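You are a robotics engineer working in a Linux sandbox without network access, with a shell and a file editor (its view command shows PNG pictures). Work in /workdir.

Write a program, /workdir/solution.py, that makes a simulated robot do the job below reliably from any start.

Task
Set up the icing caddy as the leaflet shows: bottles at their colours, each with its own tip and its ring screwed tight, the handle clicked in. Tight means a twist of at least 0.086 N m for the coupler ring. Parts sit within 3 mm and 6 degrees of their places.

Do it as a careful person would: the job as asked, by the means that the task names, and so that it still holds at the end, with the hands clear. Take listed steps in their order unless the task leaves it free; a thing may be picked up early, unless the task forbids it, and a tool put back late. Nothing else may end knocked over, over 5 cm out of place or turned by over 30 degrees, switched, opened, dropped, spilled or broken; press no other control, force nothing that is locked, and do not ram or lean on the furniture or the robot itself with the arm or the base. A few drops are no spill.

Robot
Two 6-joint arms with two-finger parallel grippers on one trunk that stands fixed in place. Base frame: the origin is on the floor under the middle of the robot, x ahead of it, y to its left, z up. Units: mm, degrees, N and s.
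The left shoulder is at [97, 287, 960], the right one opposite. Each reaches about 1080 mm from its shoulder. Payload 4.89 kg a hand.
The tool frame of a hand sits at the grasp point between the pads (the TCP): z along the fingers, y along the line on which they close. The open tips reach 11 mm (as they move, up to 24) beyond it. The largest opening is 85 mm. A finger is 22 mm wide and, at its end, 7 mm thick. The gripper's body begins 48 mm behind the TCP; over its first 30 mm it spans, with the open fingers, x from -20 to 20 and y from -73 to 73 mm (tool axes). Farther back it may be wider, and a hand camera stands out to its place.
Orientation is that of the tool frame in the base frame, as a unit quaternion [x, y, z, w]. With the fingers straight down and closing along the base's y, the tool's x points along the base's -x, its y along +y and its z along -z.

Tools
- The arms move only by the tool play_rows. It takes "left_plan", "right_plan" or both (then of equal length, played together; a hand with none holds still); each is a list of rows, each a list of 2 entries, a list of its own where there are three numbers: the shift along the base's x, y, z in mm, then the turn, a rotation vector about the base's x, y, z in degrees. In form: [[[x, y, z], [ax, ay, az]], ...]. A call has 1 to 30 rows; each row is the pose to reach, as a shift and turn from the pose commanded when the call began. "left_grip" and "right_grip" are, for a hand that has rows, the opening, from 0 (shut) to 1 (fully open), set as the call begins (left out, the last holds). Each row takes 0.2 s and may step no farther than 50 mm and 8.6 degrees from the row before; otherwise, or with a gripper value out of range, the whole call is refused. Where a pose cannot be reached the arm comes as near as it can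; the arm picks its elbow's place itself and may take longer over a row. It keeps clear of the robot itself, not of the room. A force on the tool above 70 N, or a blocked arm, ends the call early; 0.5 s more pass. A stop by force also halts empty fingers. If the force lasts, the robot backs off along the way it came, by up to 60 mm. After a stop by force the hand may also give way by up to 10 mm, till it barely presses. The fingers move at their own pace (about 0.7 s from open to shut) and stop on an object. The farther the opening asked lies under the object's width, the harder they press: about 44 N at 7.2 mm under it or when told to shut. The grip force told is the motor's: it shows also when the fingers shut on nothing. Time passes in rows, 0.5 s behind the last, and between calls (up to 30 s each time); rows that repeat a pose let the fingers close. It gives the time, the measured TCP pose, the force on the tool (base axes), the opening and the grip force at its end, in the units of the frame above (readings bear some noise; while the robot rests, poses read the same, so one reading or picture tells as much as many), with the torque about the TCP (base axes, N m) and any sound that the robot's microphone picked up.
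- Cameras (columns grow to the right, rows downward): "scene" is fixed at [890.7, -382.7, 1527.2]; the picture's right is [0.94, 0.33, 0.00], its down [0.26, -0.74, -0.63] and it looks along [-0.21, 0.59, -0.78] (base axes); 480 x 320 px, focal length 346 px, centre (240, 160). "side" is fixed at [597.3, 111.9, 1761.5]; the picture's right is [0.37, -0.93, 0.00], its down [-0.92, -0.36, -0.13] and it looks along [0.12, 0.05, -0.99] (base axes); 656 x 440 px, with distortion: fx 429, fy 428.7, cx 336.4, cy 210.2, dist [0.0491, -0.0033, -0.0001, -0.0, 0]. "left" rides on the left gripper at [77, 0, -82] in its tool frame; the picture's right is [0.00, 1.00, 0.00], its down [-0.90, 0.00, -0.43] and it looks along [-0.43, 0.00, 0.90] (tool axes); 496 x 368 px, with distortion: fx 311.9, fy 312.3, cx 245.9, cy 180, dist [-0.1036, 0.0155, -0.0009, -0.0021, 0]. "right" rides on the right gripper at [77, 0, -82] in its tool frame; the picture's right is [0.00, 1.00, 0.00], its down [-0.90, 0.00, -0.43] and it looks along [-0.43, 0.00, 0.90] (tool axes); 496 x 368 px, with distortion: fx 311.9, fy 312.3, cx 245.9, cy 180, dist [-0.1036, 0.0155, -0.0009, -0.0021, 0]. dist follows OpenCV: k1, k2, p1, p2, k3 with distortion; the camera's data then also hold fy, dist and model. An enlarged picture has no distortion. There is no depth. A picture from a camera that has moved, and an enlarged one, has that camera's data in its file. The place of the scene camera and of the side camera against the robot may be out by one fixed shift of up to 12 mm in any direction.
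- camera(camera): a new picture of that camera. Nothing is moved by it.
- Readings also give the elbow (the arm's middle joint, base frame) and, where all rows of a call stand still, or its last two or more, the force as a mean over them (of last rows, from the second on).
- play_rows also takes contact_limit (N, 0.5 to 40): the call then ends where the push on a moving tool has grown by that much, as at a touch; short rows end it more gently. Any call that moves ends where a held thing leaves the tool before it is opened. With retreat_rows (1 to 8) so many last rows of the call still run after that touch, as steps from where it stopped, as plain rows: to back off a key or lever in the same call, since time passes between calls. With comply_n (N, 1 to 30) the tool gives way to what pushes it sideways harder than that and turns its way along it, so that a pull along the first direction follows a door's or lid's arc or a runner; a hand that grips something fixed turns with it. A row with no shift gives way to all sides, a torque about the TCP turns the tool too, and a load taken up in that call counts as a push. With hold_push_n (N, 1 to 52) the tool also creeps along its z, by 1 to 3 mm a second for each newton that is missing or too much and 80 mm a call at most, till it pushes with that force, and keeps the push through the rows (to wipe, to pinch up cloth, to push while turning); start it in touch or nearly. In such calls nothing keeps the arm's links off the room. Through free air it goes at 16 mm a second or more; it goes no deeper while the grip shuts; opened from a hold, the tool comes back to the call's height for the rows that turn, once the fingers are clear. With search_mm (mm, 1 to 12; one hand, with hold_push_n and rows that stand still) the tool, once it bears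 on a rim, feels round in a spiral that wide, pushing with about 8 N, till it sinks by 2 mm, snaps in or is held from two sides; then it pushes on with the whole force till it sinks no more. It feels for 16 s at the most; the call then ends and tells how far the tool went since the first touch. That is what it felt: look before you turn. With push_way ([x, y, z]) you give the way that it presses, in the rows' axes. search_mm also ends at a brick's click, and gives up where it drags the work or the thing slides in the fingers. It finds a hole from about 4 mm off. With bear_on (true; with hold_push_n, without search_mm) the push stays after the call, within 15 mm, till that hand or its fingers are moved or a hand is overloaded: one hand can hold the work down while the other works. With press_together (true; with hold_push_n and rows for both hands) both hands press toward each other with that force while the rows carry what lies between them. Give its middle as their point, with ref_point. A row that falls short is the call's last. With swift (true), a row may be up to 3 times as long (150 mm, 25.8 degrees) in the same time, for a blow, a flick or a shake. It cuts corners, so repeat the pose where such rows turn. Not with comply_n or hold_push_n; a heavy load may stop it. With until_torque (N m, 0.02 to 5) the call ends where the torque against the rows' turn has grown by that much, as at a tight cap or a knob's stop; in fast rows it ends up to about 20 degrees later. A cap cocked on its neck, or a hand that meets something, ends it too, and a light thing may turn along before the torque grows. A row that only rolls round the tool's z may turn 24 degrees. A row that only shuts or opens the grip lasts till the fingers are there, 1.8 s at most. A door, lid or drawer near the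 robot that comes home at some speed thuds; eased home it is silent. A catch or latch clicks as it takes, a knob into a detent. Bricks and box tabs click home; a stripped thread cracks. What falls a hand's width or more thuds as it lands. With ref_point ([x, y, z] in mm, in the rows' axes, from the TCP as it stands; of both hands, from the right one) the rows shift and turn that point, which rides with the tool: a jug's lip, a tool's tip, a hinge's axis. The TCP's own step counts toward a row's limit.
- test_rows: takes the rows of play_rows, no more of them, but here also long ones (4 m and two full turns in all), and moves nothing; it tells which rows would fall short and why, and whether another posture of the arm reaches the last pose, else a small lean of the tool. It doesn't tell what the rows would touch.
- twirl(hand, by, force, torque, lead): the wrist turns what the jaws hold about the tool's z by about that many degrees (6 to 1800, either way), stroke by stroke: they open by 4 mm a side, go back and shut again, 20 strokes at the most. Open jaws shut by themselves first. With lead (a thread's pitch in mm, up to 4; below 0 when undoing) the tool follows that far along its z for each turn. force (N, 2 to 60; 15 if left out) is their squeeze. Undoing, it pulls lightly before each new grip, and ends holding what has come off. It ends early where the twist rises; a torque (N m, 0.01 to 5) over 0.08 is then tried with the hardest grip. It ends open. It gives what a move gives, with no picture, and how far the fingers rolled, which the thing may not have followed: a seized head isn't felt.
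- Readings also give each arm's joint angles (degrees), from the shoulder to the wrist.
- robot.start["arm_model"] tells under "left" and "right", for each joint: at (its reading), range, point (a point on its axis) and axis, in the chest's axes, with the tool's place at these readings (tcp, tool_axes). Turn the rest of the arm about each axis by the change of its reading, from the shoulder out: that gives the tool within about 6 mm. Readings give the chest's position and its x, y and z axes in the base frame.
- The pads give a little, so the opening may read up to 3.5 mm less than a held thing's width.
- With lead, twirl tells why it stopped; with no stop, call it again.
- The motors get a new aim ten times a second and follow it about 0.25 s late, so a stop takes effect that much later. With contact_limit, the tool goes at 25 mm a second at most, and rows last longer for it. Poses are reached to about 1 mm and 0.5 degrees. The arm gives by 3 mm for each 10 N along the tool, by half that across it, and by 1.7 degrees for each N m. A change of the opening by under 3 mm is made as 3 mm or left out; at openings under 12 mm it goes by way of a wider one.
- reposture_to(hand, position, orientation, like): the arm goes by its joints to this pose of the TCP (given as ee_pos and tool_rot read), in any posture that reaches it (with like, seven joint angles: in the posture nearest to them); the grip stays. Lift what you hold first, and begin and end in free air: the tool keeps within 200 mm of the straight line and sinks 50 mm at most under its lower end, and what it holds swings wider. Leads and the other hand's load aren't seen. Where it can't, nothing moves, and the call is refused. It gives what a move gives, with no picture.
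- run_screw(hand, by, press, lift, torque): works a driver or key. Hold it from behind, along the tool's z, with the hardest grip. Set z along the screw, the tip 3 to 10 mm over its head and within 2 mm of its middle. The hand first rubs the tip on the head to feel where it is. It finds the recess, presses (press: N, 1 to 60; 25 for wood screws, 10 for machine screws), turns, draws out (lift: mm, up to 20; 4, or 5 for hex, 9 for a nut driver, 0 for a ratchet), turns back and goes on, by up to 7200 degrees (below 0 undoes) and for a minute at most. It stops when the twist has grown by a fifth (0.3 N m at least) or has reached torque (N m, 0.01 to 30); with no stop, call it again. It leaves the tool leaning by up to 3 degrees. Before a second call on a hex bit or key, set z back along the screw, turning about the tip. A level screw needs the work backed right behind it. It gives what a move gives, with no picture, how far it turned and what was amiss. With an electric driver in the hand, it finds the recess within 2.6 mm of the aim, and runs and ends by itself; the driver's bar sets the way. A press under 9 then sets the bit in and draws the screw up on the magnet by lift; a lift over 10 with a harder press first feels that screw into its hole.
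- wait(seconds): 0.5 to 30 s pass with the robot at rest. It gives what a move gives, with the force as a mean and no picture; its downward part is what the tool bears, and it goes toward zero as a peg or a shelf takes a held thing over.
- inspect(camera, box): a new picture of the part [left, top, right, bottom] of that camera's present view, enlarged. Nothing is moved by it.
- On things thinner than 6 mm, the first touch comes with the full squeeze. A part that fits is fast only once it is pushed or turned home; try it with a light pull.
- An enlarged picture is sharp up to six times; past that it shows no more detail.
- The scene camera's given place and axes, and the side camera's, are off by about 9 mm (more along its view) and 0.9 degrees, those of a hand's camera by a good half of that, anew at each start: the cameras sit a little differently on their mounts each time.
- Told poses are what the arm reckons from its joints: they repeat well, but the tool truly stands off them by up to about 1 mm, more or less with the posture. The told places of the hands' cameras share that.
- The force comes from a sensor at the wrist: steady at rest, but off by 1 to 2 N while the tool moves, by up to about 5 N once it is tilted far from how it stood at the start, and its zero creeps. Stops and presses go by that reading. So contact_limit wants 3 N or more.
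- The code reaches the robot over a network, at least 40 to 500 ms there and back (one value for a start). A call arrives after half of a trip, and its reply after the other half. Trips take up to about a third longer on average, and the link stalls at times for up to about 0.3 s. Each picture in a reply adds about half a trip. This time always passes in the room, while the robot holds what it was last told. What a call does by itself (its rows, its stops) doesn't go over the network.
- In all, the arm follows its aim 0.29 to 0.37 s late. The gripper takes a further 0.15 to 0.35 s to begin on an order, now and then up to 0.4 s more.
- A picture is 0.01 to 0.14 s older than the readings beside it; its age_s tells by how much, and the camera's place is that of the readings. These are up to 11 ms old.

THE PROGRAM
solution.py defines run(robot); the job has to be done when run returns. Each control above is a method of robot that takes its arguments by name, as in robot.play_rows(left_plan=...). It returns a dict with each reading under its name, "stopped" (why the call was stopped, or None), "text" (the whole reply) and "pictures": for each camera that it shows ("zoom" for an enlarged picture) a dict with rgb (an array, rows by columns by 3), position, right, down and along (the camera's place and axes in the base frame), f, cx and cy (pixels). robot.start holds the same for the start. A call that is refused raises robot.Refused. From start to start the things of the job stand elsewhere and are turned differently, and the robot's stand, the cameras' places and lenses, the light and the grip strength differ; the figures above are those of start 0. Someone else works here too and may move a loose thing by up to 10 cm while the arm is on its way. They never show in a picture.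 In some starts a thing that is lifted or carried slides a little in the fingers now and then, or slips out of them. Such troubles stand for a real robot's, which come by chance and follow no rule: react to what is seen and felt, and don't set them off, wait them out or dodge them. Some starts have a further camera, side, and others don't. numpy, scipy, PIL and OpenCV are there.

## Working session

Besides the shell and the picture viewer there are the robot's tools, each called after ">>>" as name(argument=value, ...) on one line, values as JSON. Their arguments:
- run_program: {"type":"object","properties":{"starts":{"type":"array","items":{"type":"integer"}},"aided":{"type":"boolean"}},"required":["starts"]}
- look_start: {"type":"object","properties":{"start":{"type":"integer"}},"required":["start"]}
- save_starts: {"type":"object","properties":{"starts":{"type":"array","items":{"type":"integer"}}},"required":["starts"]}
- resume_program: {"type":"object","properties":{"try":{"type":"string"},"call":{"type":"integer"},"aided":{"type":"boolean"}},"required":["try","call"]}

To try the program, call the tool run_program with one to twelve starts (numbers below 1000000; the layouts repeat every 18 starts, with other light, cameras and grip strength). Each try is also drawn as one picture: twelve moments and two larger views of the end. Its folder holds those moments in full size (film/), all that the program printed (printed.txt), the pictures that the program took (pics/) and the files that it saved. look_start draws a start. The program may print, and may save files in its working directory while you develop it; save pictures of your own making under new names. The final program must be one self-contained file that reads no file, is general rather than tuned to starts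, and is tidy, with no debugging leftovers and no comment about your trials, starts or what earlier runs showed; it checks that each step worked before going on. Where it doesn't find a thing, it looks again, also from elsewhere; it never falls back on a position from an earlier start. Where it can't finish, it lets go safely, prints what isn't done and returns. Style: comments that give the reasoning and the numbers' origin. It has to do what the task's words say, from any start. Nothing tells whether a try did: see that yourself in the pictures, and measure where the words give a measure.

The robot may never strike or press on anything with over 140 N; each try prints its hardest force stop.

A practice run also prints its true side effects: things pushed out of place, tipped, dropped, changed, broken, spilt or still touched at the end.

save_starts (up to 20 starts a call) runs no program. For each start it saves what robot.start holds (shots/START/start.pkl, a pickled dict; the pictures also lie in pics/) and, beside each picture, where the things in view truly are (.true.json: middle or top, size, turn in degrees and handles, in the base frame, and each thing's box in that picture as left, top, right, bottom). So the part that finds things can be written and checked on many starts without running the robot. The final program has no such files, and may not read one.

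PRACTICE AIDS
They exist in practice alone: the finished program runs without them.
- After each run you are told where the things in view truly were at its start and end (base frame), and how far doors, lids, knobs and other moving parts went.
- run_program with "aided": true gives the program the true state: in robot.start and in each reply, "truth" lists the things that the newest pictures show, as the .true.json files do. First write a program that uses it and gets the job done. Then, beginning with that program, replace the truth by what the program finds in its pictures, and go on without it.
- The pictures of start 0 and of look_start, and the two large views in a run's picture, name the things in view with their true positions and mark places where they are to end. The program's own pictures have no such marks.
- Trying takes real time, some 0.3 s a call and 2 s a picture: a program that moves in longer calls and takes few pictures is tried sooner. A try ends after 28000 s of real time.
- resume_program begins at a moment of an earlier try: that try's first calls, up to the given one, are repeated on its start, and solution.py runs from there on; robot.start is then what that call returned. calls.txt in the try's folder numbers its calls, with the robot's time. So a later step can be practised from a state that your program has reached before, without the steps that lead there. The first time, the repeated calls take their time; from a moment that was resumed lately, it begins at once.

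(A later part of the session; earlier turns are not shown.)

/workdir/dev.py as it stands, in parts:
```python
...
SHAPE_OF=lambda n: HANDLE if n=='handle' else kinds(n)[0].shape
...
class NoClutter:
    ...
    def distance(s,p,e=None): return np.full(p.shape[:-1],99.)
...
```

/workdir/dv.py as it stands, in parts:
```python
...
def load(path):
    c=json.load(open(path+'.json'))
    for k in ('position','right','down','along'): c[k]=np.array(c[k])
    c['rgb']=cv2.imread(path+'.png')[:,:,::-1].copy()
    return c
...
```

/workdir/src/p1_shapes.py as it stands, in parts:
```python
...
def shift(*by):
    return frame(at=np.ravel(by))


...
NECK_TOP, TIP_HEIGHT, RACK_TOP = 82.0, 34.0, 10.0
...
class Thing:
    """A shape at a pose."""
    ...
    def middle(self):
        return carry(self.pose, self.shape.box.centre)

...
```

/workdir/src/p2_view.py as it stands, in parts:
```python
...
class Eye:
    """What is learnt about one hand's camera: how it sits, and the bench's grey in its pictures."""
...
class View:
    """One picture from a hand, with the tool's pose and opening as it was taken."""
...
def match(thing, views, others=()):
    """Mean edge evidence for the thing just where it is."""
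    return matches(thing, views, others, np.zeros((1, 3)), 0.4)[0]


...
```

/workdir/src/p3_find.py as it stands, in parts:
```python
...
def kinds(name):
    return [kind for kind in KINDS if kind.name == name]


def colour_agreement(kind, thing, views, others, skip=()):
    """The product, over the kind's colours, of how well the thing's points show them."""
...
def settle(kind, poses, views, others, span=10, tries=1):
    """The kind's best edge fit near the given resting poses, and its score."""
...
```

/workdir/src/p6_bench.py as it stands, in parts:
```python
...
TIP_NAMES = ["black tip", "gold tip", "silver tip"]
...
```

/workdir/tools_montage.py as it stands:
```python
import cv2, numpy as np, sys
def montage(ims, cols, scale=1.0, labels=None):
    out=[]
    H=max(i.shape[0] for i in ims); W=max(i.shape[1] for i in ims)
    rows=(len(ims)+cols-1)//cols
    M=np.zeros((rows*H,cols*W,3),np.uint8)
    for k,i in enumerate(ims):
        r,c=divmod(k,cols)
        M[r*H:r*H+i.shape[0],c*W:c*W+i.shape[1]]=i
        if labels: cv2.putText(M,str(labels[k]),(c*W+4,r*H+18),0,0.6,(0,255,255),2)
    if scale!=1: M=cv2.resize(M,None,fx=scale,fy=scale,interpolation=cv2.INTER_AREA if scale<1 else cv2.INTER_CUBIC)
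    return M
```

```bash
cd /workdir && cat > t_ident.py <<'EOF'
# fits all three tip kinds on the close-look pairs of aided runs -> data/ident_<run>.pkl
from dev import *
import re,os,collections
for run in sys.argv[1:]:
    tag=run.split('/')[1]; out=f'data/ident_{tag}.pkl'
    if os.path.exists(out): continue
    d=pickle.load(open(run+'/dev.pkl','rb')); R=[]; seen=collections.Counter(); level=d['level']
    for l in open(run+'/log.txt'):
        m=re.match(r'\[(\d+)\]\s+close (\w+ tip) ',l)
        if not m: continue
        t,name=int(m[1]),m[2]
        vs=[v for v in d['views'] if 'dist' not in v['pic'] and t-30<v['t']<=t+0.5 and v['opening']>80 and name in v['things']][-2:]
        if len(vs)<2 or not vs[-1]['truth'] or not np.allclose(vs[0]['things'][name],vs[1]['things'][name]): continue
        things={n:Thing(n,SHAPE_OF(n),p) for n,p in vs[0]['things'].items()}; seed=things.pop(name)
        tr=[x for x in vs[-1]['truth'] if 'tip' in x['name'] and np.linalg.norm(x['centre']-seed.middle)<25]; tr=tr[0] if tr else None
        key=tuple((seed.middle[:2]/15).round()); seen[key]+=1
        if seen[key]>(2 if tr and tr['tilt']>45 else 1): continue
        V=[]
        for v in vs:
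            e=Eye(); e.mount,e.grey=d['eyes'][v['side']]; e.calibrated=True
            V.append(View(dict(v['pic'],rgb=cv2.imdecode(v['pic']['rgb'],1)),v['tool'],v['opening'],e))
        others=list(things.values()); base=np.r_[seed.middle[:2],level]
        levels=(0,RACK_TOP) if things['rack'].distance(base[None])[0]<12 else (0,)
        res={}
        for n in TIP_NAMES:
            kind=kinds(n)[0]
            edges,th=settle(kind,[shift(base+l*Z)@s for l in levels for s in kind.stances],V,others,span=14,tries=6)
            res[n]=(edges,colour_agreement(kind,th,V,others,('busy','calm')),th.tilt,th.middle)
        R.append((tag,t,name,tr,res))
    pickle.dump(R,open(out,'wb'))
EOF
A=$(ls -d runs/020* runs/021* runs/022* runs/024* runs/029*); set -- $A; echo $#
export OMP_NUM_THREADS=1 OPENBLAS_NUM_THREADS=1
(python t_ident.py $(echo $A | tr ' ' '\n' | awk 'NR%2') > v/o1.txt 2>&1 &) ; timeout 560 python t_ident.py $(echo $A | tr ' ' '\n' | awk 'NR%2==0') > v/o2.txt 2>&1; ls data/ident* | wc -l; cat v/o1.txt v/o2.txt | tail
```

```text
30
5
Traceback (most recent call last):
  File "/workdir/t_ident.py", line 7, in <module>
    d=pickle.load(open(run+'/dev.pkl','rb')); R=[]; seen=collections.Counter(); level=d['level']
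                  ~~~~^^^^^^^^^^^^^^^^^^^^^
FileNotFoundError: [Errno 2] No such file or directory: 'runs/021_start53/dev.pkl'
```

```bash
cd /workdir; ps aux | grep -c "t_ident" ; ps aux | grep t_ident | head; wc -l src/*.py; cat build.sh; ls data | head -50; ls runs | tail -30
```

```text
1
agent    21735  0.0  0.0   4320  2608 ?        S    15:10   0:00 grep t_ident
   288 src/p1_shapes.py
   345 src/p2_view.py
   250 src/p3_find.py
   161 src/p4_arm.py
   303 src/p5_plan.py
   329 src/p6_bench.py
   349 src/p7_job.py
   140 src/z_dev.py
  2165 total
#!/bin/bash
# build.sh [final | "{'tip':1}"]
cd /workdir
python - "$1" <<'PY'
import glob,sys
parts=[open(f).read().strip('\n') for f in sorted(glob.glob('src/p*.py'))]
text='\n\n\n'.join(parts)+'\n'
if sys.argv[1]!='final': text+=open('src/z_dev.py').read().replace('{}#DROP',sys.argv[1] or '{}')
open('solution.py','w').write(text)
PY
python -c "import runpy; runpy.run_path('solution.py')" && wc -l solution.py
18.pkl
19.pkl
20.pkl
21.pkl
22.pkl
23.pkl
24.pkl
25.pkl
26.pkl
27.pkl
28.pkl
29.pkl
30.pkl
31.pkl
32.pkl
33.pkl
34.pkl
35.pkl
36.pkl
41.pkl
43.pkl
close_017_start0.pkl
close_017_start1.pkl
close_017_start2.pkl
close_017_start3.pkl
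close_017_start4.pkl
close_017_start6.pkl
close_018_start0.pkl
close_018_start1.pkl
close_018_start2.pkl
close_018_start3.pkl
close_018_start4.pkl
close_018_start6.pkl
close_019_start10.pkl
close_019_start11.pkl
close_019_start13.pkl
close_019_start14.pkl
close_019_start2.pkl
close_019_start3.pkl
close_019_start7.pkl
ident_020_start44.pkl
ident_020_start45.pkl
ident_020_start47.pkl
ident_020_start48.pkl
ident_020_start50.pkl
ident_020_start51.pkl
mounts.pkl
023_start72
023_start74
023_start75
023_start76
023_start85
023_start89
024_start103
024_start77
024_start78
024_start79
024_start80
024_start81
025_start199
025_start203
025_start204
025_start205
025_start206
025_start207
026_start208
026_start209
026_start210
026_start212
026_start213
026_start214
029_start209
029_start307
029_start314
029_start315
029_start319
029_start328
```

```bash
cd /workdir; cat src/p6_bench.py
```

```text
# ---------------------------------------------------------------------------------------------
# Looking over the bench
# ---------------------------------------------------------------------------------------------

SEARCH_AREA = (550, -420), (1250, 700)  # what the arms can work on, ahead of the trunk
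# Overlapping wide views of that area (x, y, z, yaw, lean), from above the hands' starting height.
STATIONS = [(700, 330, 1080, 10, 0), (850, 340, 1050, 65, 5), (820, 300, 1040, 5, 5),
            (800, 130, 1040, -10, 5), (760, -30, 1030, -20, 10), (660, -30, 1070, -10, 0),
            (680, 160, 1080, 0, 0)]
# Views from the right hand that differ enough for the room to blur away behind its fingers.
RIGHT_STATIONS = [(650, -100, 1060, 0, 0), (720, -100, 1060, 25, 0), (790, -100, 1060, 10, 0),
                  (700, -100, 1060, 50, 0), (640, -100, 1060, 35, 0)]
COLOURS = ("blue", "pink", "green")  # the outer pockets first, while there is room between them
# The leaflet's steps in order. Each names its parts, what they go on and where on that.
STEPS = [{f"{colour} bottle": ("caddy", shift(POCKET_X[colour], 0, POCKET_FLOOR)) for colour in COLOURS},
         {f"{TIP_OF[colour]} tip": (f"{colour} bottle", shift(0, 0, NECK_TOP)) for colour in COLOURS},
         {f"{colour} ring": (f"{colour} bottle", shift(0, 0, RING_STARTS)) for colour in COLOURS},
         {"handle": ("caddy", shift(0, 0, CADDY_TOP - LEG_DEPTH))}]
SEATS = {name: seat for step in STEPS for name, seat in step.items()}
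FURNISHINGS = ("caddy", "leaflet", "rest", "rack")
BOTTLE_NAMES, RING_NAMES = ([f"{colour} {part}" for colour in POCKET_X] for part in ("bottle", "ring"))
TIP_NAMES = ["black tip", "gold tip", "silver tip"]
# A model that lies on the real thing scores 0.35 to 0.8. At the best wrong place of a whole search
# it scores up to 0.27, and at one given place that is empty about 0.
FOUND, FOUND_ANY_WAY, PRESENT = 0.3, 0.35, 0.2


class Bench(Room):
    """The room as the hands' cameras show it."""

    def __init__(self, left, right):
        super().__init__()
        self.left, self.right = left, right
        self.fitted = set()  # the parts that sit in the caddy and move with it
        self.surveys = 0
        self.ground = None   # corners of an area that is known to be bench

    def rise(self, arm):
        """Straight up to about the hands' starting height, where nothing on the bench is in the way.

        A wrist that is between the shelf's boards has to come out sideways first.
        """
        (clear,) = self.tucked_in(arm, [arm.pose])
        if clear[1, 3] < arm.pose[1, 3] - 3:
            arm.go([clear], step=20)
        height = max(1030 - arm.pose[2, 3], 0)
        if height:
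            arm.go(list(self.tucked_in(arm, between(arm.pose, shift(0, 0, height) @ arm.pose, 30))))

    def park(self, arm):
        if np.linalg.norm((PARKED[arm.side] - arm.pose)[:3, 3]) > 10:
            self.fly(arm, PARKED[arm.side])

    def fly(self, arm, goal):
        """An empty hand's move above everything, for when the bench isn't known."""
        self.rise(arm)
        arm.go(thinned(self.tucked_in(arm, between(arm.pose, goal, 15, safe_twist(arm, goal)))), OPEN)

    def wide_views(self, arm, tools):
        views = []
        for tool in tools:
            self.fly(arm, tool)
            views.append(arm.picture())
        return views

    def calibrate(self, views):
        """Bare bench fills most of the pictures' upper half, so that half's median is its grey."""
        eye = views[0].eye
        eye.grey = np.median(np.vstack([view.rgb[20:200, 60:-60].reshape(-1, 3) for view in views]), 0)
        if calibrate_on_fingers(views) < 0.4:
            eye.mount, eye.calibrated = NOMINAL_MOUNT, False
            raise Setback("a hand's camera doesn't show its fingers clearly")

    def calibrate_right(self):
        """The right hand only sets parts down on the bench, and for that its fingers are gauge enough."""
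        self.park(self.left)
        self.calibrate(self.wide_views(self.right, [shift(spot[:3]) @ looking(*spot[3:])
                                                    for spot in RIGHT_STATIONS]))

    def find_caddy(self, overview):
        """The first time, the bench's height is taken from where the views agree on the caddy."""
        (kind,), level = kinds("caddy"), self.level
        if level is None:
            level = max(range(660, 841, 12), key=lambda z: max(
                [score for score, _ in overview.candidates(kind, z)], default=0))
        found = find(kind, overview.views, overview, level, [], True)
        if not found or found[0][0] < 0.12:
            raise Setback("the caddy isn't in sight")
        return fit(found[0][1], overview.views, SWIVEL + RISE, reach=8)

    def survey(self):
        """Finds everything anew; each survey looks from somewhat other places than the last."""
        arm, angle = self.left, 2.4 * self.surveys  # the golden angle never repeats
        aside = min(self.surveys, 1) * np.array([25 * np.cos(angle) - 15, 40 * np.sin(angle) - 20, 0])
        self.surveys += 1
        self.park(self.right)
        views = self.wide_views(arm, [shift(aside + spot[:3]) @ looking(*spot[3:]) for spot in STATIONS])
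        if not arm.eye.calibrated:
            self.calibrate(views)
        caddy = self.find_caddy(Overview(views, *SEARCH_AREA))
        views += self.wide_views(arm, [aimed_at(caddy.middle, yaw, 0, 370) for yaw in (-75, 75)])
        if self.level is None:
            caddy = calibrate_on_thing(caddy, views, views)
        self.things = {name: thing for name, thing in self.things.items()
                       if name in self.fitted or name in FURNISHINGS}
        self.move_caddy(caddy)
        if match(caddy, views, self.others("caddy")) < FOUND:
            raise Setback("the caddy isn't clearly seen")
        if self.level is None:
            self.level = caddy.pose[2, 3]
        overview = Overview(views, *SEARCH_AREA)
        for name in FURNISHINGS[1:]:
            self.find_furnishing(*kinds(name), overview)
        for name in SEATS:
            if name in self.fitted:
                self.check_fitted(name, views)
            elif self.clutter and name != "handle" and SEATS[name][0] in self.fitted | {"caddy"}:
                self.check_seat(name, views)
        self.find_parts(overview)

    def move_caddy(self, caddy):
        """The caddy stands loose; what sits in it goes along."""
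        for name in self.fitted:
            self.things[name] = self.things[name].at(
                caddy.pose @ inverse(self.things["caddy"].pose) @ self.things[name].pose)
        self.things["caddy"] = caddy

    def unoccupied(self, overview, *names):
        """The cells that no known thing, but for the named ones, stands on."""
        points = overview.points(self.level + 6)
        return np.all([thing.distance(points, 10) > (-1 if thing.shape is RACK else 5)
                       for thing in self.others(*names)], 0)

    def find_furnishing(self, kind, overview):
        """One that was seen before is sought near there, and taken to be there if it is hidden."""
        allowed = self.unoccupied(overview, kind.name)
        if kind.name in self.things:  # someone may have moved it by up to 100 mm
            allowed &= np.linalg.norm(overview.cells - self.things[kind.name].pose[:2, 3], axis=-1) < 130
        found = find(kind, overview.views, overview, self.level, self.others(kind.name), allowed)
        if found and found[0][0] > FOUND:
            self.things[kind.name] = found[0][1]
        elif kind.name not in self.things:
            raise Setback(f"the {kind.name} isn't in sight")

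    def check_fitted(self, name, views):
        """A part that isn't seen in its place, even from near by, is sought like a loose one."""
        thing, others = self.things[name], self.others(name)
        if match(thing, views, others) < FOUND:
            views = self.close_views(self.left, thing, 3)
            thing = fit(thing, views, SLIDE + RISE, others)
            if match(thing, views, others) > PRESENT:
                self.things[name] = thing
            else:
                self.fitted.remove(name)
                del self.things[name]

    def seat_of(self, name):
        base, seat = SEATS[name]
        return self.things[base].pose @ seat

    def check_seat(self, name, views):
        """A part that slipped may have dropped into its place, or askew onto it."""
        seated = Thing(name, kinds(name)[0].shape, self.seat_of(name))
        if match(seated, views, self.others()) > 0.18 and self.look_for(name, seated.middle):
            thing = self.things[name]
            if np.linalg.norm(thing.middle - seated.middle) < 3.5 and thing.tilt < 6:
                self.things[name] = seated.at(shift(thing.middle - seated.middle) @ seated.pose)
                self.fitted.add(name)

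    def missing(self, names):
        return [name for name in names if name not in self.things]

    def find_parts(self, overview):
        """Large things first, since they hide the small ones and explain away their own edges."""
        views, small = overview.views, self.missing(RING_NAMES + TIP_NAMES)
        for name in self.missing(BOTTLE_NAMES + RING_NAMES):
            allowed = self.unoccupied(overview)
            found = find(kinds(name)[0], views, overview, self.level, self.others(), allowed)
            if found and found[0][0] > FOUND:
                self.things[name] = found[0][1]
        if "handle" not in self.fitted:
            self.find_handle(views)
        if self.ground is None:
            self.ground = np.vstack([carry(thing.pose, thing.shape.bounds)[:, :2]
                                     for thing in self.others("leaflet")])
            # The handle's rest stands at the bench's left end; beyond that, a shelf is in the way.
            self.wall = self.things["rest"].middle[1] + 95
        self.clutter = Clutter(overview.without(self.others()), self.level)
        for name in self.missing(BOTTLE_NAMES):
            self.find_stray(name, overview)
            self.clutter = Clutter(overview.without(self.others()), self.level)
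        for name in small:
            self.find_small(name, overview)
        for name in self.missing(small):
            self.find_stray(name, overview)

    def find_handle(self, views):
        """The handle stands in the two holes of its rest."""
        handle = Thing("handle", HANDLE, self.things["rest"].pose @ shift(0, 0, REST_FLOOR))
        handle = fit(handle, views, SWIVEL, self.others())
        if match(handle, views, self.others()) > FOUND:
            self.things["handle"] = handle

    def beyond_ground(self, overview):
        """For each cell, how far it lies outside the area that is known to be bench."""
        inside = np.zeros(overview.cells.shape[:2], np.uint8)
        corners = ((self.ground - overview.low) / overview.CELL).astype(np.int32)
        cv2.fillConvexPoly(inside, cv2.convexHull(corners[:, ::-1].copy()), 1)
        return -depth_inside(inside > 0)

    def open_ground(self, overview, shape):
        """The cells where a part may have come to rest. A bottle not yet found passes for clutter."""
        return ((self.beyond_ground(overview) < 200) & (overview.cells[..., 1] < self.wall)
                & ((self.clutter.inside < -12) | (shape is BOTTLE)))

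    def find_small(self, name, overview):
        """A ring or tip is too small in the wide views to be sure of, so likely ones get a closer look."""
        self.things.pop(name, None)
        others, views = self.others(), overview.views
        overview = overview.without(others)
        allowed = self.unoccupied(overview) & self.open_ground(overview, kinds(name)[0].shape)
        found = [entry for kind in kinds(name)
                 for entry in find(kind, views, overview, self.level, others, allowed, count=4)]
        for _, thing in apart(found)[:5]:
            self.things[name] = thing
            close = self.close_views(self.left, thing, 2, margin=22)
            base = np.r_[thing.middle[:2], self.level]
            levels = (0, RACK_TOP) if self.things["rack"].distance(base[None])[0] < 12 else (0,)
            fits = []
            for kind in kinds(name):
                poses = [shift(base + level * Z) @ stance for level in levels for stance in kind.stances]
                edges, thing = settle(kind, poses, close, others, span=14, tries=6)
                agreement = colour_agreement(kind, thing, close, others, skip=("busy", "calm"))
                fits.append((edges * np.sqrt(agreement), thing))
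            score, self.things[name] = best_first(fits)[0]
            if score > FOUND:
                return
            del self.things[name]

    def stray_places(self, name, overview):
        """Places on or beside other things where the part's colour and unexplained edges show."""
        shape, others, colour = kinds(name)[0].shape, self.others(), name.split()[0]
        large = [thing for thing in others if thing.shape in (CADDY, RACK, REST, BOTTLE, HANDLE)]
        openings = Thing("openings", CADDY_OPENINGS, self.things["caddy"].pose)
        overview = overview.without([thing for thing in others if thing not in large], large + [openings])
        colours, width = {BOTTLE: ([colour], 54), RING: (["white", "busy"], 20)}.get(
            shape, ([colour, "busy"], 20))
        heights = self.level + np.arange(8, 125, 8)  # up to the top of a bottle in the caddy
        points = np.stack([overview.points(z) for z in heights], 2)
        gap = np.min([thing.distance(points) for thing in others], 0)
        score = (overview.blobs(colours, width, heights) * self.open_ground(overview, shape)[..., None]
                 * (gap > 3) * (gap < shape.box.half.max() + 8))
        peaks = (score == ndimage.maximum_filter(score, (9, 9, 7))) & (score > 0.1)
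        return list(points[peaks][np.argsort(-score[peaks])])

    def find_stray(self, name, overview):
        """A part that isn't on the bare bench may lie on, or lean against, something else."""
        kind, family = kinds(name)[0], next(step for step in STEPS if name in step)
        over_caddy = self.things["caddy"].distance(overview.points(self.level + 20)) < 15
        found = find(kind, overview.views, overview, self.level + CADDY_TOP, self.others(), over_caddy)
        on_caddy = [thing.middle for score, thing in found if score > FOUND]
        seats = [carry(self.seat_of(other), kind.shape.box.centre) for other in family
                 if other not in self.fitted and SEATS[other][0] in self.fitted]
        places = self.stray_places(name, overview)
        for point in on_caddy + places[:2] + seats + places[2:6]:
            if self.look_for(name, point):
                return

    def look_for(self, name, point):
        """Whether three close views show the part near the point, in whatever pose."""
        kind, others = kinds(name)[0], self.others()
        self.things[name] = Thing(name, kind.shape, shift(point - kind.shape.box.centre))
        views = self.close_views(self.left, self.things[name], 3, margin=26)
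        fits = best_first(tumble(kind, point, views, others))
        del self.things[name]
        if fits and fits[0][0] > FOUND_ANY_WAY:
            self.things[name] = fits[0][1]
        return name in self.things

    def travel(self, arm, goal, opening=None):
        """One arm goes to the goal by a clear route, while the other is parked."""
        self.park(self.right if arm is self.left else self.left)
        arm.go(self.route(arm, goal, arm.opening if opening is None else opening), opening)

    def close_views(self, arm, thing, count, margin=12.0):
        views = []
        for tool in self.viewpoints(arm, thing, count):
            self.travel(arm, tool, OPEN)
            views.append(arm.picture(thing, margin))
        return views

    def hiding(self, arm, name):
        """All that may hide the named thing from the arm's camera."""
        return self.others(name) + ([arm.held] if arm.load else [])

    def in_sight(self, arm, name):
        """Whether the camera has 300 mm of the thing's edges in view, enough to tell its pose."""
        thing, view = self.things[name], View(arm.lens, arm.pose, arm.opening, arm.eye)
        return len(seen_edges(thing, view, self.hiding(arm, name))[0]) * thing.shape.pitch > 300

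    def refit(self, arm, name, ways=SWIVEL):
        """The named thing as an enlarged picture from here shows it, if it is still about there."""
        thing, others = self.things[name], self.hiding(arm, name)
        view = arm.picture(thing)
        offsets = lattice(*[np.arange(-6, 6.1, 1.5)] * 2, (0,))
        scores = matches(thing, [view], others, offsets, slack=0.9)
        offset = offsets[np.argmax(scores - 0.004 * np.linalg.norm(offsets, axis=1))]  # the nearer of equals
        thing = fit(thing.at(shift(offset) @ thing.pose), [view], ways, others,
                    reach=2 + 0.02 * thing.shape.box.half.max())
        if match(thing, [view], others) < PRESENT:
            raise Setback(f"the {name} isn't where it was")
        if name == "caddy":
            self.move_caddy(thing)
        self.things[name] = thing
        return thing

    def free_spots(self, count, near, pull):
        """Places on the bench with room round them; a mm from `near` counts as `pull` mm less room."""
        overview = Overview([], *SEARCH_AREA)
        points = overview.points(self.level + 10)
        room = np.min([thing.distance(points, 0) for thing in self.others() + [self.clutter]], 0)
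        score = np.minimum(room, 90) - pull * np.linalg.norm(overview.cells - near[:2], axis=-1)
        score[(self.beyond_ground(overview) > -10) | (room < 35)] = -np.inf
        spots = []
        while len(spots) < count and np.isfinite(score).any():
            spot = overview.cells[np.unravel_index(score.argmax(), score.shape)]
            spots.append(np.r_[spot, self.level])
            score[np.linalg.norm(overview.cells - spot, axis=-1) < 70] = -np.inf
        return spots
```

```bash
cd /workdir; cat src/p5_plan.py
```

```text
# ---------------------------------------------------------------------------------------------
# Planning: ways to hold a part, and routes that touch nothing
# ---------------------------------------------------------------------------------------------

HOVER = 65.0  # the hand comes straight down from this height; there the part is in mid-picture


def looking(yaw, lean):
    """The hand turned to the left by `yaw`, its fingers leaning away from the camera by `lean`."""
    return turn(Z, yaw) @ turn(Y, -lean) @ DOWN


def aimed_at(point, yaw, lean, distance):
    """The tool's pose that shows the point 8 degrees above mid-picture, clear of the fingers."""
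    sight = NOMINAL_MOUNT @ turn(X, 8) @ shift(0, 0, distance)
    return shift(point) @ looking(yaw, lean) @ shift(-sight[:3, 3])


class Grasp:
    """The tool's pose in a part's frame, the part's width there and the opening to come with.

    Costs only rank the choices: 1 is about as bad as a lean of 20 degrees.
    """

    def __init__(self, pose, width, opening, cost):
        self.pose, self.width, self.opening, self.cost = pose, width, opening, cost


def pinches(width, floor, openings, leans, pose=np.eye(4), cost=0):
    """Grasps across a standing part's axis, with the pads' lowest corner `floor` mm up the part."""
    return [Grasp(pose @ shift(0, 0, floor + 11 * abs(np.sin(np.radians(lean)))) @ turn(Y, lean) @ DOWN
                  @ shift(0, 0, -finger_reach(width)), width, opening, cost + (lean / 20) ** 2 + 2 * k)
            for lean in sorted({sign * lean for lean in leans for sign in (-1, 1)})
            for k, opening in enumerate(openings)]


def lying_pinches(shape, z, width, opening, leans, skews=(0,), cost=6):
    """Grasps on a fallen part, through its axis at z and down to 1 mm over the bench."""
    point, grasps = carry(LYING[shape], z * Z), []
    for lean, skew, camera_side in itertools.product(leans, skews, (0, 180)):
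        depth = min((point[2] - 1 - 11 * abs(np.sin(np.radians(lean)))) / np.cos(np.radians(lean)), 10)
        tool = (shift(point) @ turn(Z, skew) @ turn(Y, lean) @ DOWN @ turn(Z, camera_side)
                @ shift(0, 0, depth - finger_reach(width)))
        grasps.append(Grasp(inverse(LYING[shape]) @ tool, width, opening,
                            cost + (lean / 30) ** 2 + (wrap(skew, 90) / 12) ** 2))
    return grasps


def bottle_grasps():
    """By the body, above the 28 mm that go into the pocket; failing that, by the round neck."""
    by_neck = [grasp for yaw in range(0, 90, 15)
               for grasp in pinches(NECK_WIDTH, 67, (40,), (12, 20, 30), turn(Z, yaw), cost=12)]
    return (pinches(BODY_WIDTH, 36, (60, 50), (0, 6, 12, 20, 30, 40, 50)) + by_neck
            + lying_pinches(BOTTLE, 32, BODY_WIDTH, 58, range(-45, 46, 15)))


def ring_grasps():
    """A ring that lies upside down is turned over in two quarter turns, by way of its edge."""
    return (pinches(RING_WIDTH, 2.5, (52, 42), (0, 6, 12, 20, 30, 40, 50))
            + pinches(RING_WIDTH, 2.5, (48,), (0, 25, 40, 50), inverse(RING_FLIPPED))
            + lying_pinches(RING, 8.5, RING_WIDTH, 48, (-25, 0, 25)))


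def tip_grasps(shape):
    """A tip is held below its waist, since the cone above would squeeze out of the pads.

    Leaning over its nose, the hand can stand a fallen tip up; by the flange or ends, only move it.
    """
    return (pinches(TIP_WIDTH, 3, (32, 26), (0, 6, 12, 20, 30, 40, 50))
            + lying_pinches(shape, 13.5, TIP_WIDTH, 28, (16, 24), cost=8)
            + lying_pinches(shape, 6, 21, 30, range(-48, 13, 12))
            + lying_pinches(shape, 6, 21, 42, range(-48, 49, 12), (-30, -15, 15, 30))
            + lying_pinches(shape, TIP_HEIGHT / 2, TIP_HEIGHT, 48, (-24, -12, 0, 12, 24), (90,), cost=12))


def handle_grasps():
    """The wooden grip in the middle of the pads, the hand rolled round it and leaning along it.

    Only with some roll and a lean of 15 degrees or more does the camera see a leg's end.
    """
    return [Grasp(shift(0, 0, GRIP_Z) @ turn(X, roll) @ turn(Y, lean) @ DOWN @ shift(0, 0, -5), 21.6, 50,
                  (roll / 20) ** 2 + (lean / 20) ** 2 + 8 * (roll == 0 or lean < 15))
            for roll in range(-40, 41, 8) for lean in (-20, -10, 0, 8, 15, 22, 30)]


def loose_pinches(shape, *places):
    """Grasps of last resort, for a part that fell against something.

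    It is taken at (z, width) places on its axis, from any side and with any part of the pads' ends,
    as long as the fingers clear the rest of it.
    """
    grasps = [Grasp(shift(0, 0, z) @ turn(Y, lean) @ DOWN @ shift(aside, 0, depth - finger_reach(width)),
                    width, width + 10, 40 + abs(aside) - depth / 2)
              for (z, width), lean, aside, depth
              in itertools.product(places, range(0, 360, 18), (-7, 0, 7), (3, 8))]
    return [grasp for grasp in grasps for balls in [hand_balls(grasp.width)]
            if np.all(shape.distance(carry(grasp.pose, balls[:, :3])) > balls[:, 3] - 1.5)]


# For each shape: its usual grasps, those of last resort, and a turn about its z that leaves it the same.
GRASPS = {BOTTLE: (bottle_grasps(),
                   loose_pinches(BOTTLE, *[(z, BODY_WIDTH) for z in (6, 30, 54)], (76, NECK_WIDTH)), 90),
          RING: (ring_grasps(), loose_pinches(RING, (3, RING_WIDTH), (12, RING_WIDTH)), 15),
          HANDLE: (handle_grasps(), [], 180),
          **{shape: (tip_grasps(shape), loose_pinches(shape, (0.5, 22), (8, TIP_WIDTH)), 15)
             for shape in TIPS.values()}}
STROKE, STROKE_OPENING = 90.0, 43.0  # a ring is screwed on in quarter turns, opened by 4.5 mm a side


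class Transfer:
    """One pick and place: the tool takes the thing at `tool` and leaves it in the pose `goal`."""

    def __init__(self, cost, arm, thing, grasp, tool, goal):
        self.cost, self.arm, self.thing = cost, arm, thing
        self.grasp, self.tool, self.goal = grasp, tool, goal
        self.origin = None  # where the thing was as the fingers shut
        self.weight = None  # the wrist's upward force with the thing hanging free


class Room:
    """What the arms have to keep clear of."""

    def __init__(self):
        self.things = {}
        self.clutter = None
        self.level = None  # the bench's height
        # A shelf stands on the left, so nothing of the arm may go farther that way than this.
        self.wall = 540.0  # till the bench is known: as far as the parked arm reaches

    def others(self, *names):
        return [thing for name, thing in self.things.items() if name not in names]

    def clearances(self, arm, tools, opening, ignore=(), load=None):
        """For each obstacle and tool pose, the gap left by arm, hand and load; the bench is first."""
        balls = hand_balls(opening)
        if load is not None:
            points = carry(load.pose, load.shape.edges(1000 * X)[0][::3])
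            balls = np.vstack([balls, np.c_[points, np.zeros(len(points))]])
        centres = balls[:, :3] @ tools[:, :3, :3].transpose(0, 2, 1) + tools[:, None, :3, 3]
        links = Posture(arm, tools).balls
        centres, radii = np.hstack([centres, links]), np.r_[balls[:, 3], np.full(links.shape[1], 55.0)]
        gaps = [(centres[..., 2] - radii).min(1) - self.level, self.wall - (centres[..., 1] + radii).max(1)]
        for thing in self.others(*ignore):  # gaps of over 25 mm needn't be known exactly
            size = np.linalg.norm(thing.shape.box.half)
            near = np.linalg.norm(centres - thing.middle, axis=-1) - radii < size + 25
            gap = np.full(near.shape, 25.0)
            gap[near] = thing.distance(centres[near]) - np.broadcast_to(radii, near.shape)[near]
            gaps.append(gap.min(1))
        return np.array(gaps + [(solid.distance(centres) - radii).min(1)
                                for solid in (self.clutter, arm.other_hand)])

    def pose_costs(self, arm, tools, openings, ignore, heights):
        """What speaks against each tool pose and the way straight up from it; inf if it won't do.

        The cost rises steeply over the last 20 mm of the arm's reach, where it follows its aim less
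        well, and as a gap falls under 4 mm, which is about twice the error of a place.
        """
        cost = np.zeros(len(tools))
        for height in (0, max(heights)):
            posture = Posture(arm, shift(0, 0, height) @ tools)
            cost += np.where(posture.sound & (posture.span < LONGEST_SPAN), 0, np.inf)
        cost += np.exp((np.minimum(posture.span, LONGEST_SPAN) - 805) / 8) + (posture.spin / 110) ** 2
        tightest = None
        for height, opening in itertools.product(heights, openings):
            fine = np.isfinite(cost)
            if not fine.any():
                return cost
            gaps = self.clearances(arm, shift(0, 0, height) @ tools[fine], opening, ignore)
            if tightest is None:
                tightest = np.full((len(gaps), len(tools)), np.inf)
            tightest[:, fine] = np.minimum(tightest[:, fine], gaps)
            cost[tightest.min(0) < 0.3] = np.inf
        return cost + 8 * np.exp(-np.maximum(tightest[1:], 0) / 4).sum(0)

    def holds(self, arm, thing, grasps, leaving=False):
        """For each grasp, the least cost of using it on the thing, and the tool's pose for that.

        When `leaving` the thing, the fingers open only as far as it takes to let go.
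        """
        variants = np.array(headings(np.eye(4), GRASPS[thing.shape][2]))
        tools = thing.pose @ variants[None] @ np.array([grasp.pose for grasp in grasps])[:, None]
        # The hand comes from above, and closes on a level line unless the thing is the handle.
        slope = abs(tools[..., 2, 1]) * (thing.shape is not HANDLE)
        sensible = (tools[..., 2, 2] < 0.1) & (slope < max(0.1, slope.min() + 0.05))
        costs = np.full(sensible.shape, np.inf)
        spans = [(grasp.width, release_opening(grasp) if leaving else grasp.opening) for grasp in grasps]
        for openings in set(spans):
            chosen = sensible & np.array([span == openings for span in spans])[:, None]
            if chosen.any():
                costs[chosen] = self.pose_costs(arm, tools[chosen], openings, [thing.name],
                                                (0, 15, 38, HOVER))
        best = costs.argmin(1)
        return costs.min(1), tools[np.arange(len(best)), best]

    def plans(self, arm, thing, goals):
        """The arm's best way to bring the thing in one hold to each goal pose that allows one."""
        for grasps in filter(None, GRASPS[thing.shape][:2]):
            taking, takes = self.holds(arm, thing, grasps)
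            usable = np.isfinite(taking)
            if usable.any():
                break
        grasps, taking, takes = list(itertools.compress(grasps, usable)), taking[usable], takes[usable]
        transfers = []
        for goal in goals if grasps else []:
            putting, puts = self.holds(arm, thing.at(goal), grasps, leaving=True)
            costs = taking + putting + [grasp.cost for grasp in grasps]
            k = costs.argmin()
            if np.isfinite(costs[k]):
                transfers.append(Transfer(costs[k], arm, thing, grasps[k], takes[k],
                                          puts[k] @ inverse(grasps[k].pose)))
        return transfers

    def mid_stroke(self, arm, ring, ignore):
        """The tool's pose on the ring from which it can turn half a stroke and more either way."""
        grasps = pinches(RING_WIDTH, 2.5, (STROKE_OPENING,), (0, 3, 6, 10, 14, 18, 24))
        axis = ring.pose[:3, 3]
        tools = np.array([shift(axis) @ pose for grasp in grasps for pose in headings(grasp.pose, 15)])
        costs = np.repeat([4 * grasp.cost for grasp in grasps], len(tools) // len(grasps))
        costs += np.mean([self.pose_costs(arm, turn(Z, angle, axis) @ tools, (STROKE_OPENING,), ignore,
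                                          (RING_HOME - RING_STARTS, HOVER))
                          for angle in np.linspace(STROKE / 2, -STROKE / 2 - 15, 6)], 0)
        if np.isinf(costs.min()):
            raise Setback(f"the hand has no room to turn the {ring.name}")
        return tools[costs.argmin()]

    def tucked_in(self, arm, tools):
        """The poses, drawn in where they would overstretch the arm or bring it to the wall."""
        tools = np.array(tools)
        for _ in range(6):
            posture = Posture(arm, tools)
            tools[:, :3, 3] -= np.maximum(posture.span - LONGEST_SPAN, 0)[:, None] * posture.out
            tools[:, 1, 3] -= np.maximum(posture.balls[..., 1].max(1) + 55 - self.wall, 0)
        return tools

    def route(self, arm, goal, opening):
        """Poses to the goal: up, across and down, and no higher than is needed.

        An empty hand goes over everything that stands loose, as that may have been moved.
        """
        ends = np.array([arm.pose, goal])
        twist = safe_twist(arm, goal)
        gaps = self.clearances(arm, ends, opening, load=arm.load)
        wanted = np.minimum(gaps.min(1, keepdims=True) - 1, 24 if arm.load else 15)  # a load may sag
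        wanted[1] = min(wanted[1], -1)  # the wall has its margin in it already
        short = np.linalg.norm((goal - arm.pose)[:3, 3]) < 60
        best = (-np.inf, None)
        heights = (0, 60, 110, 160, 220, 300)[0 if short or arm.load else 2:]
        for pair in sorted(itertools.product(heights, heights), key=sum):
            a, b = (shift(0, 0, max(height - gap, 0)) @ end for end, height, gap in zip(ends, pair, gaps[0]))
            poses = between(arm.pose, a, 15) + between(a, b, 15, twist) + between(b, goal, 15)
            poses = self.tucked_in(arm, poses)
            spare = (self.clearances(arm, poses, opening, load=arm.load) - wanted).min()
            if np.all(abs(Posture(arm, poses).spin) < SPIN_LIMIT + 5) and spare > best[0]:
                best = (spare, poses)
            if best[0] >= 0:
                break
        if best[0] < -10:
            raise Setback(f"the {arm.side} arm has no clear way")
        return thinned(best[1])

    def viewpoints(self, arm, thing, count):
        """Tool poses for close views of the thing, from directions well apart."""
        tools = np.array([aimed_at(thing.middle, yaw, lean, distance) for yaw in range(0, 360, 20)
                          for lean in (0, 15, 30) for distance in (210, 270, 340)])
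        eyes = (tools @ arm.eye.mount)[:, :3, 3]
        cost = self.pose_costs(arm, tools, (OPEN,), (), (0, -15))
        cost += np.linalg.norm(eyes - thing.middle, axis=1) / 50
        corners = thing.middle + 0.7 * (carry(thing.pose, thing.shape.bounds) - thing.middle)
        for k in np.flatnonzero(np.isfinite(cost)):
            cost[k] += 8 * hidden(corners, eyes[k], self.others(thing.name)).mean()
        chosen = []
        while len(chosen) < count and np.isfinite(cost).any():
            k = cost.argmin()
            chosen.append(tools[k])
            cost += 8 * np.exp(-(angle_between(eyes - thing.middle, eyes[k] - thing.middle) / 28) ** 2)
        return chosen


def safe_twist(arm, goal):
    """The turn about the vertical from here to the goal that doesn't pass the last joint's stop."""
    posture = Posture(arm, np.array([arm.pose, goal]))
    _, _, z, w = Rotation.from_matrix((goal @ inverse(arm.pose))[:3, :3]).as_quat()
    twist = 2 * np.degrees(np.arctan2(z, w))
    by_joints = np.degrees(np.diff(posture.pan)[0]) - np.diff(posture.spin)[0]
    return by_joints + wrap(twist - by_joints)


def release_opening(grasp):
    """5.5 mm a side frees the part and still fits between its neighbours."""
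    return min(grasp.opening, grasp.width + 11)


def thinned(poses):
    """Only as many of the closely spaced poses as the rows' limits need."""
    kept = [poses[0]]
    for pose, following in zip(poses[1:], poses[2:]):
        if (np.linalg.norm((following - kept[-1])[:3, 3]) > 35
                or np.linalg.norm(rotation_vector(following @ inverse(kept[-1]))) > 5.9):
            kept.append(pose)
    return kept + [poses[-1]]
```

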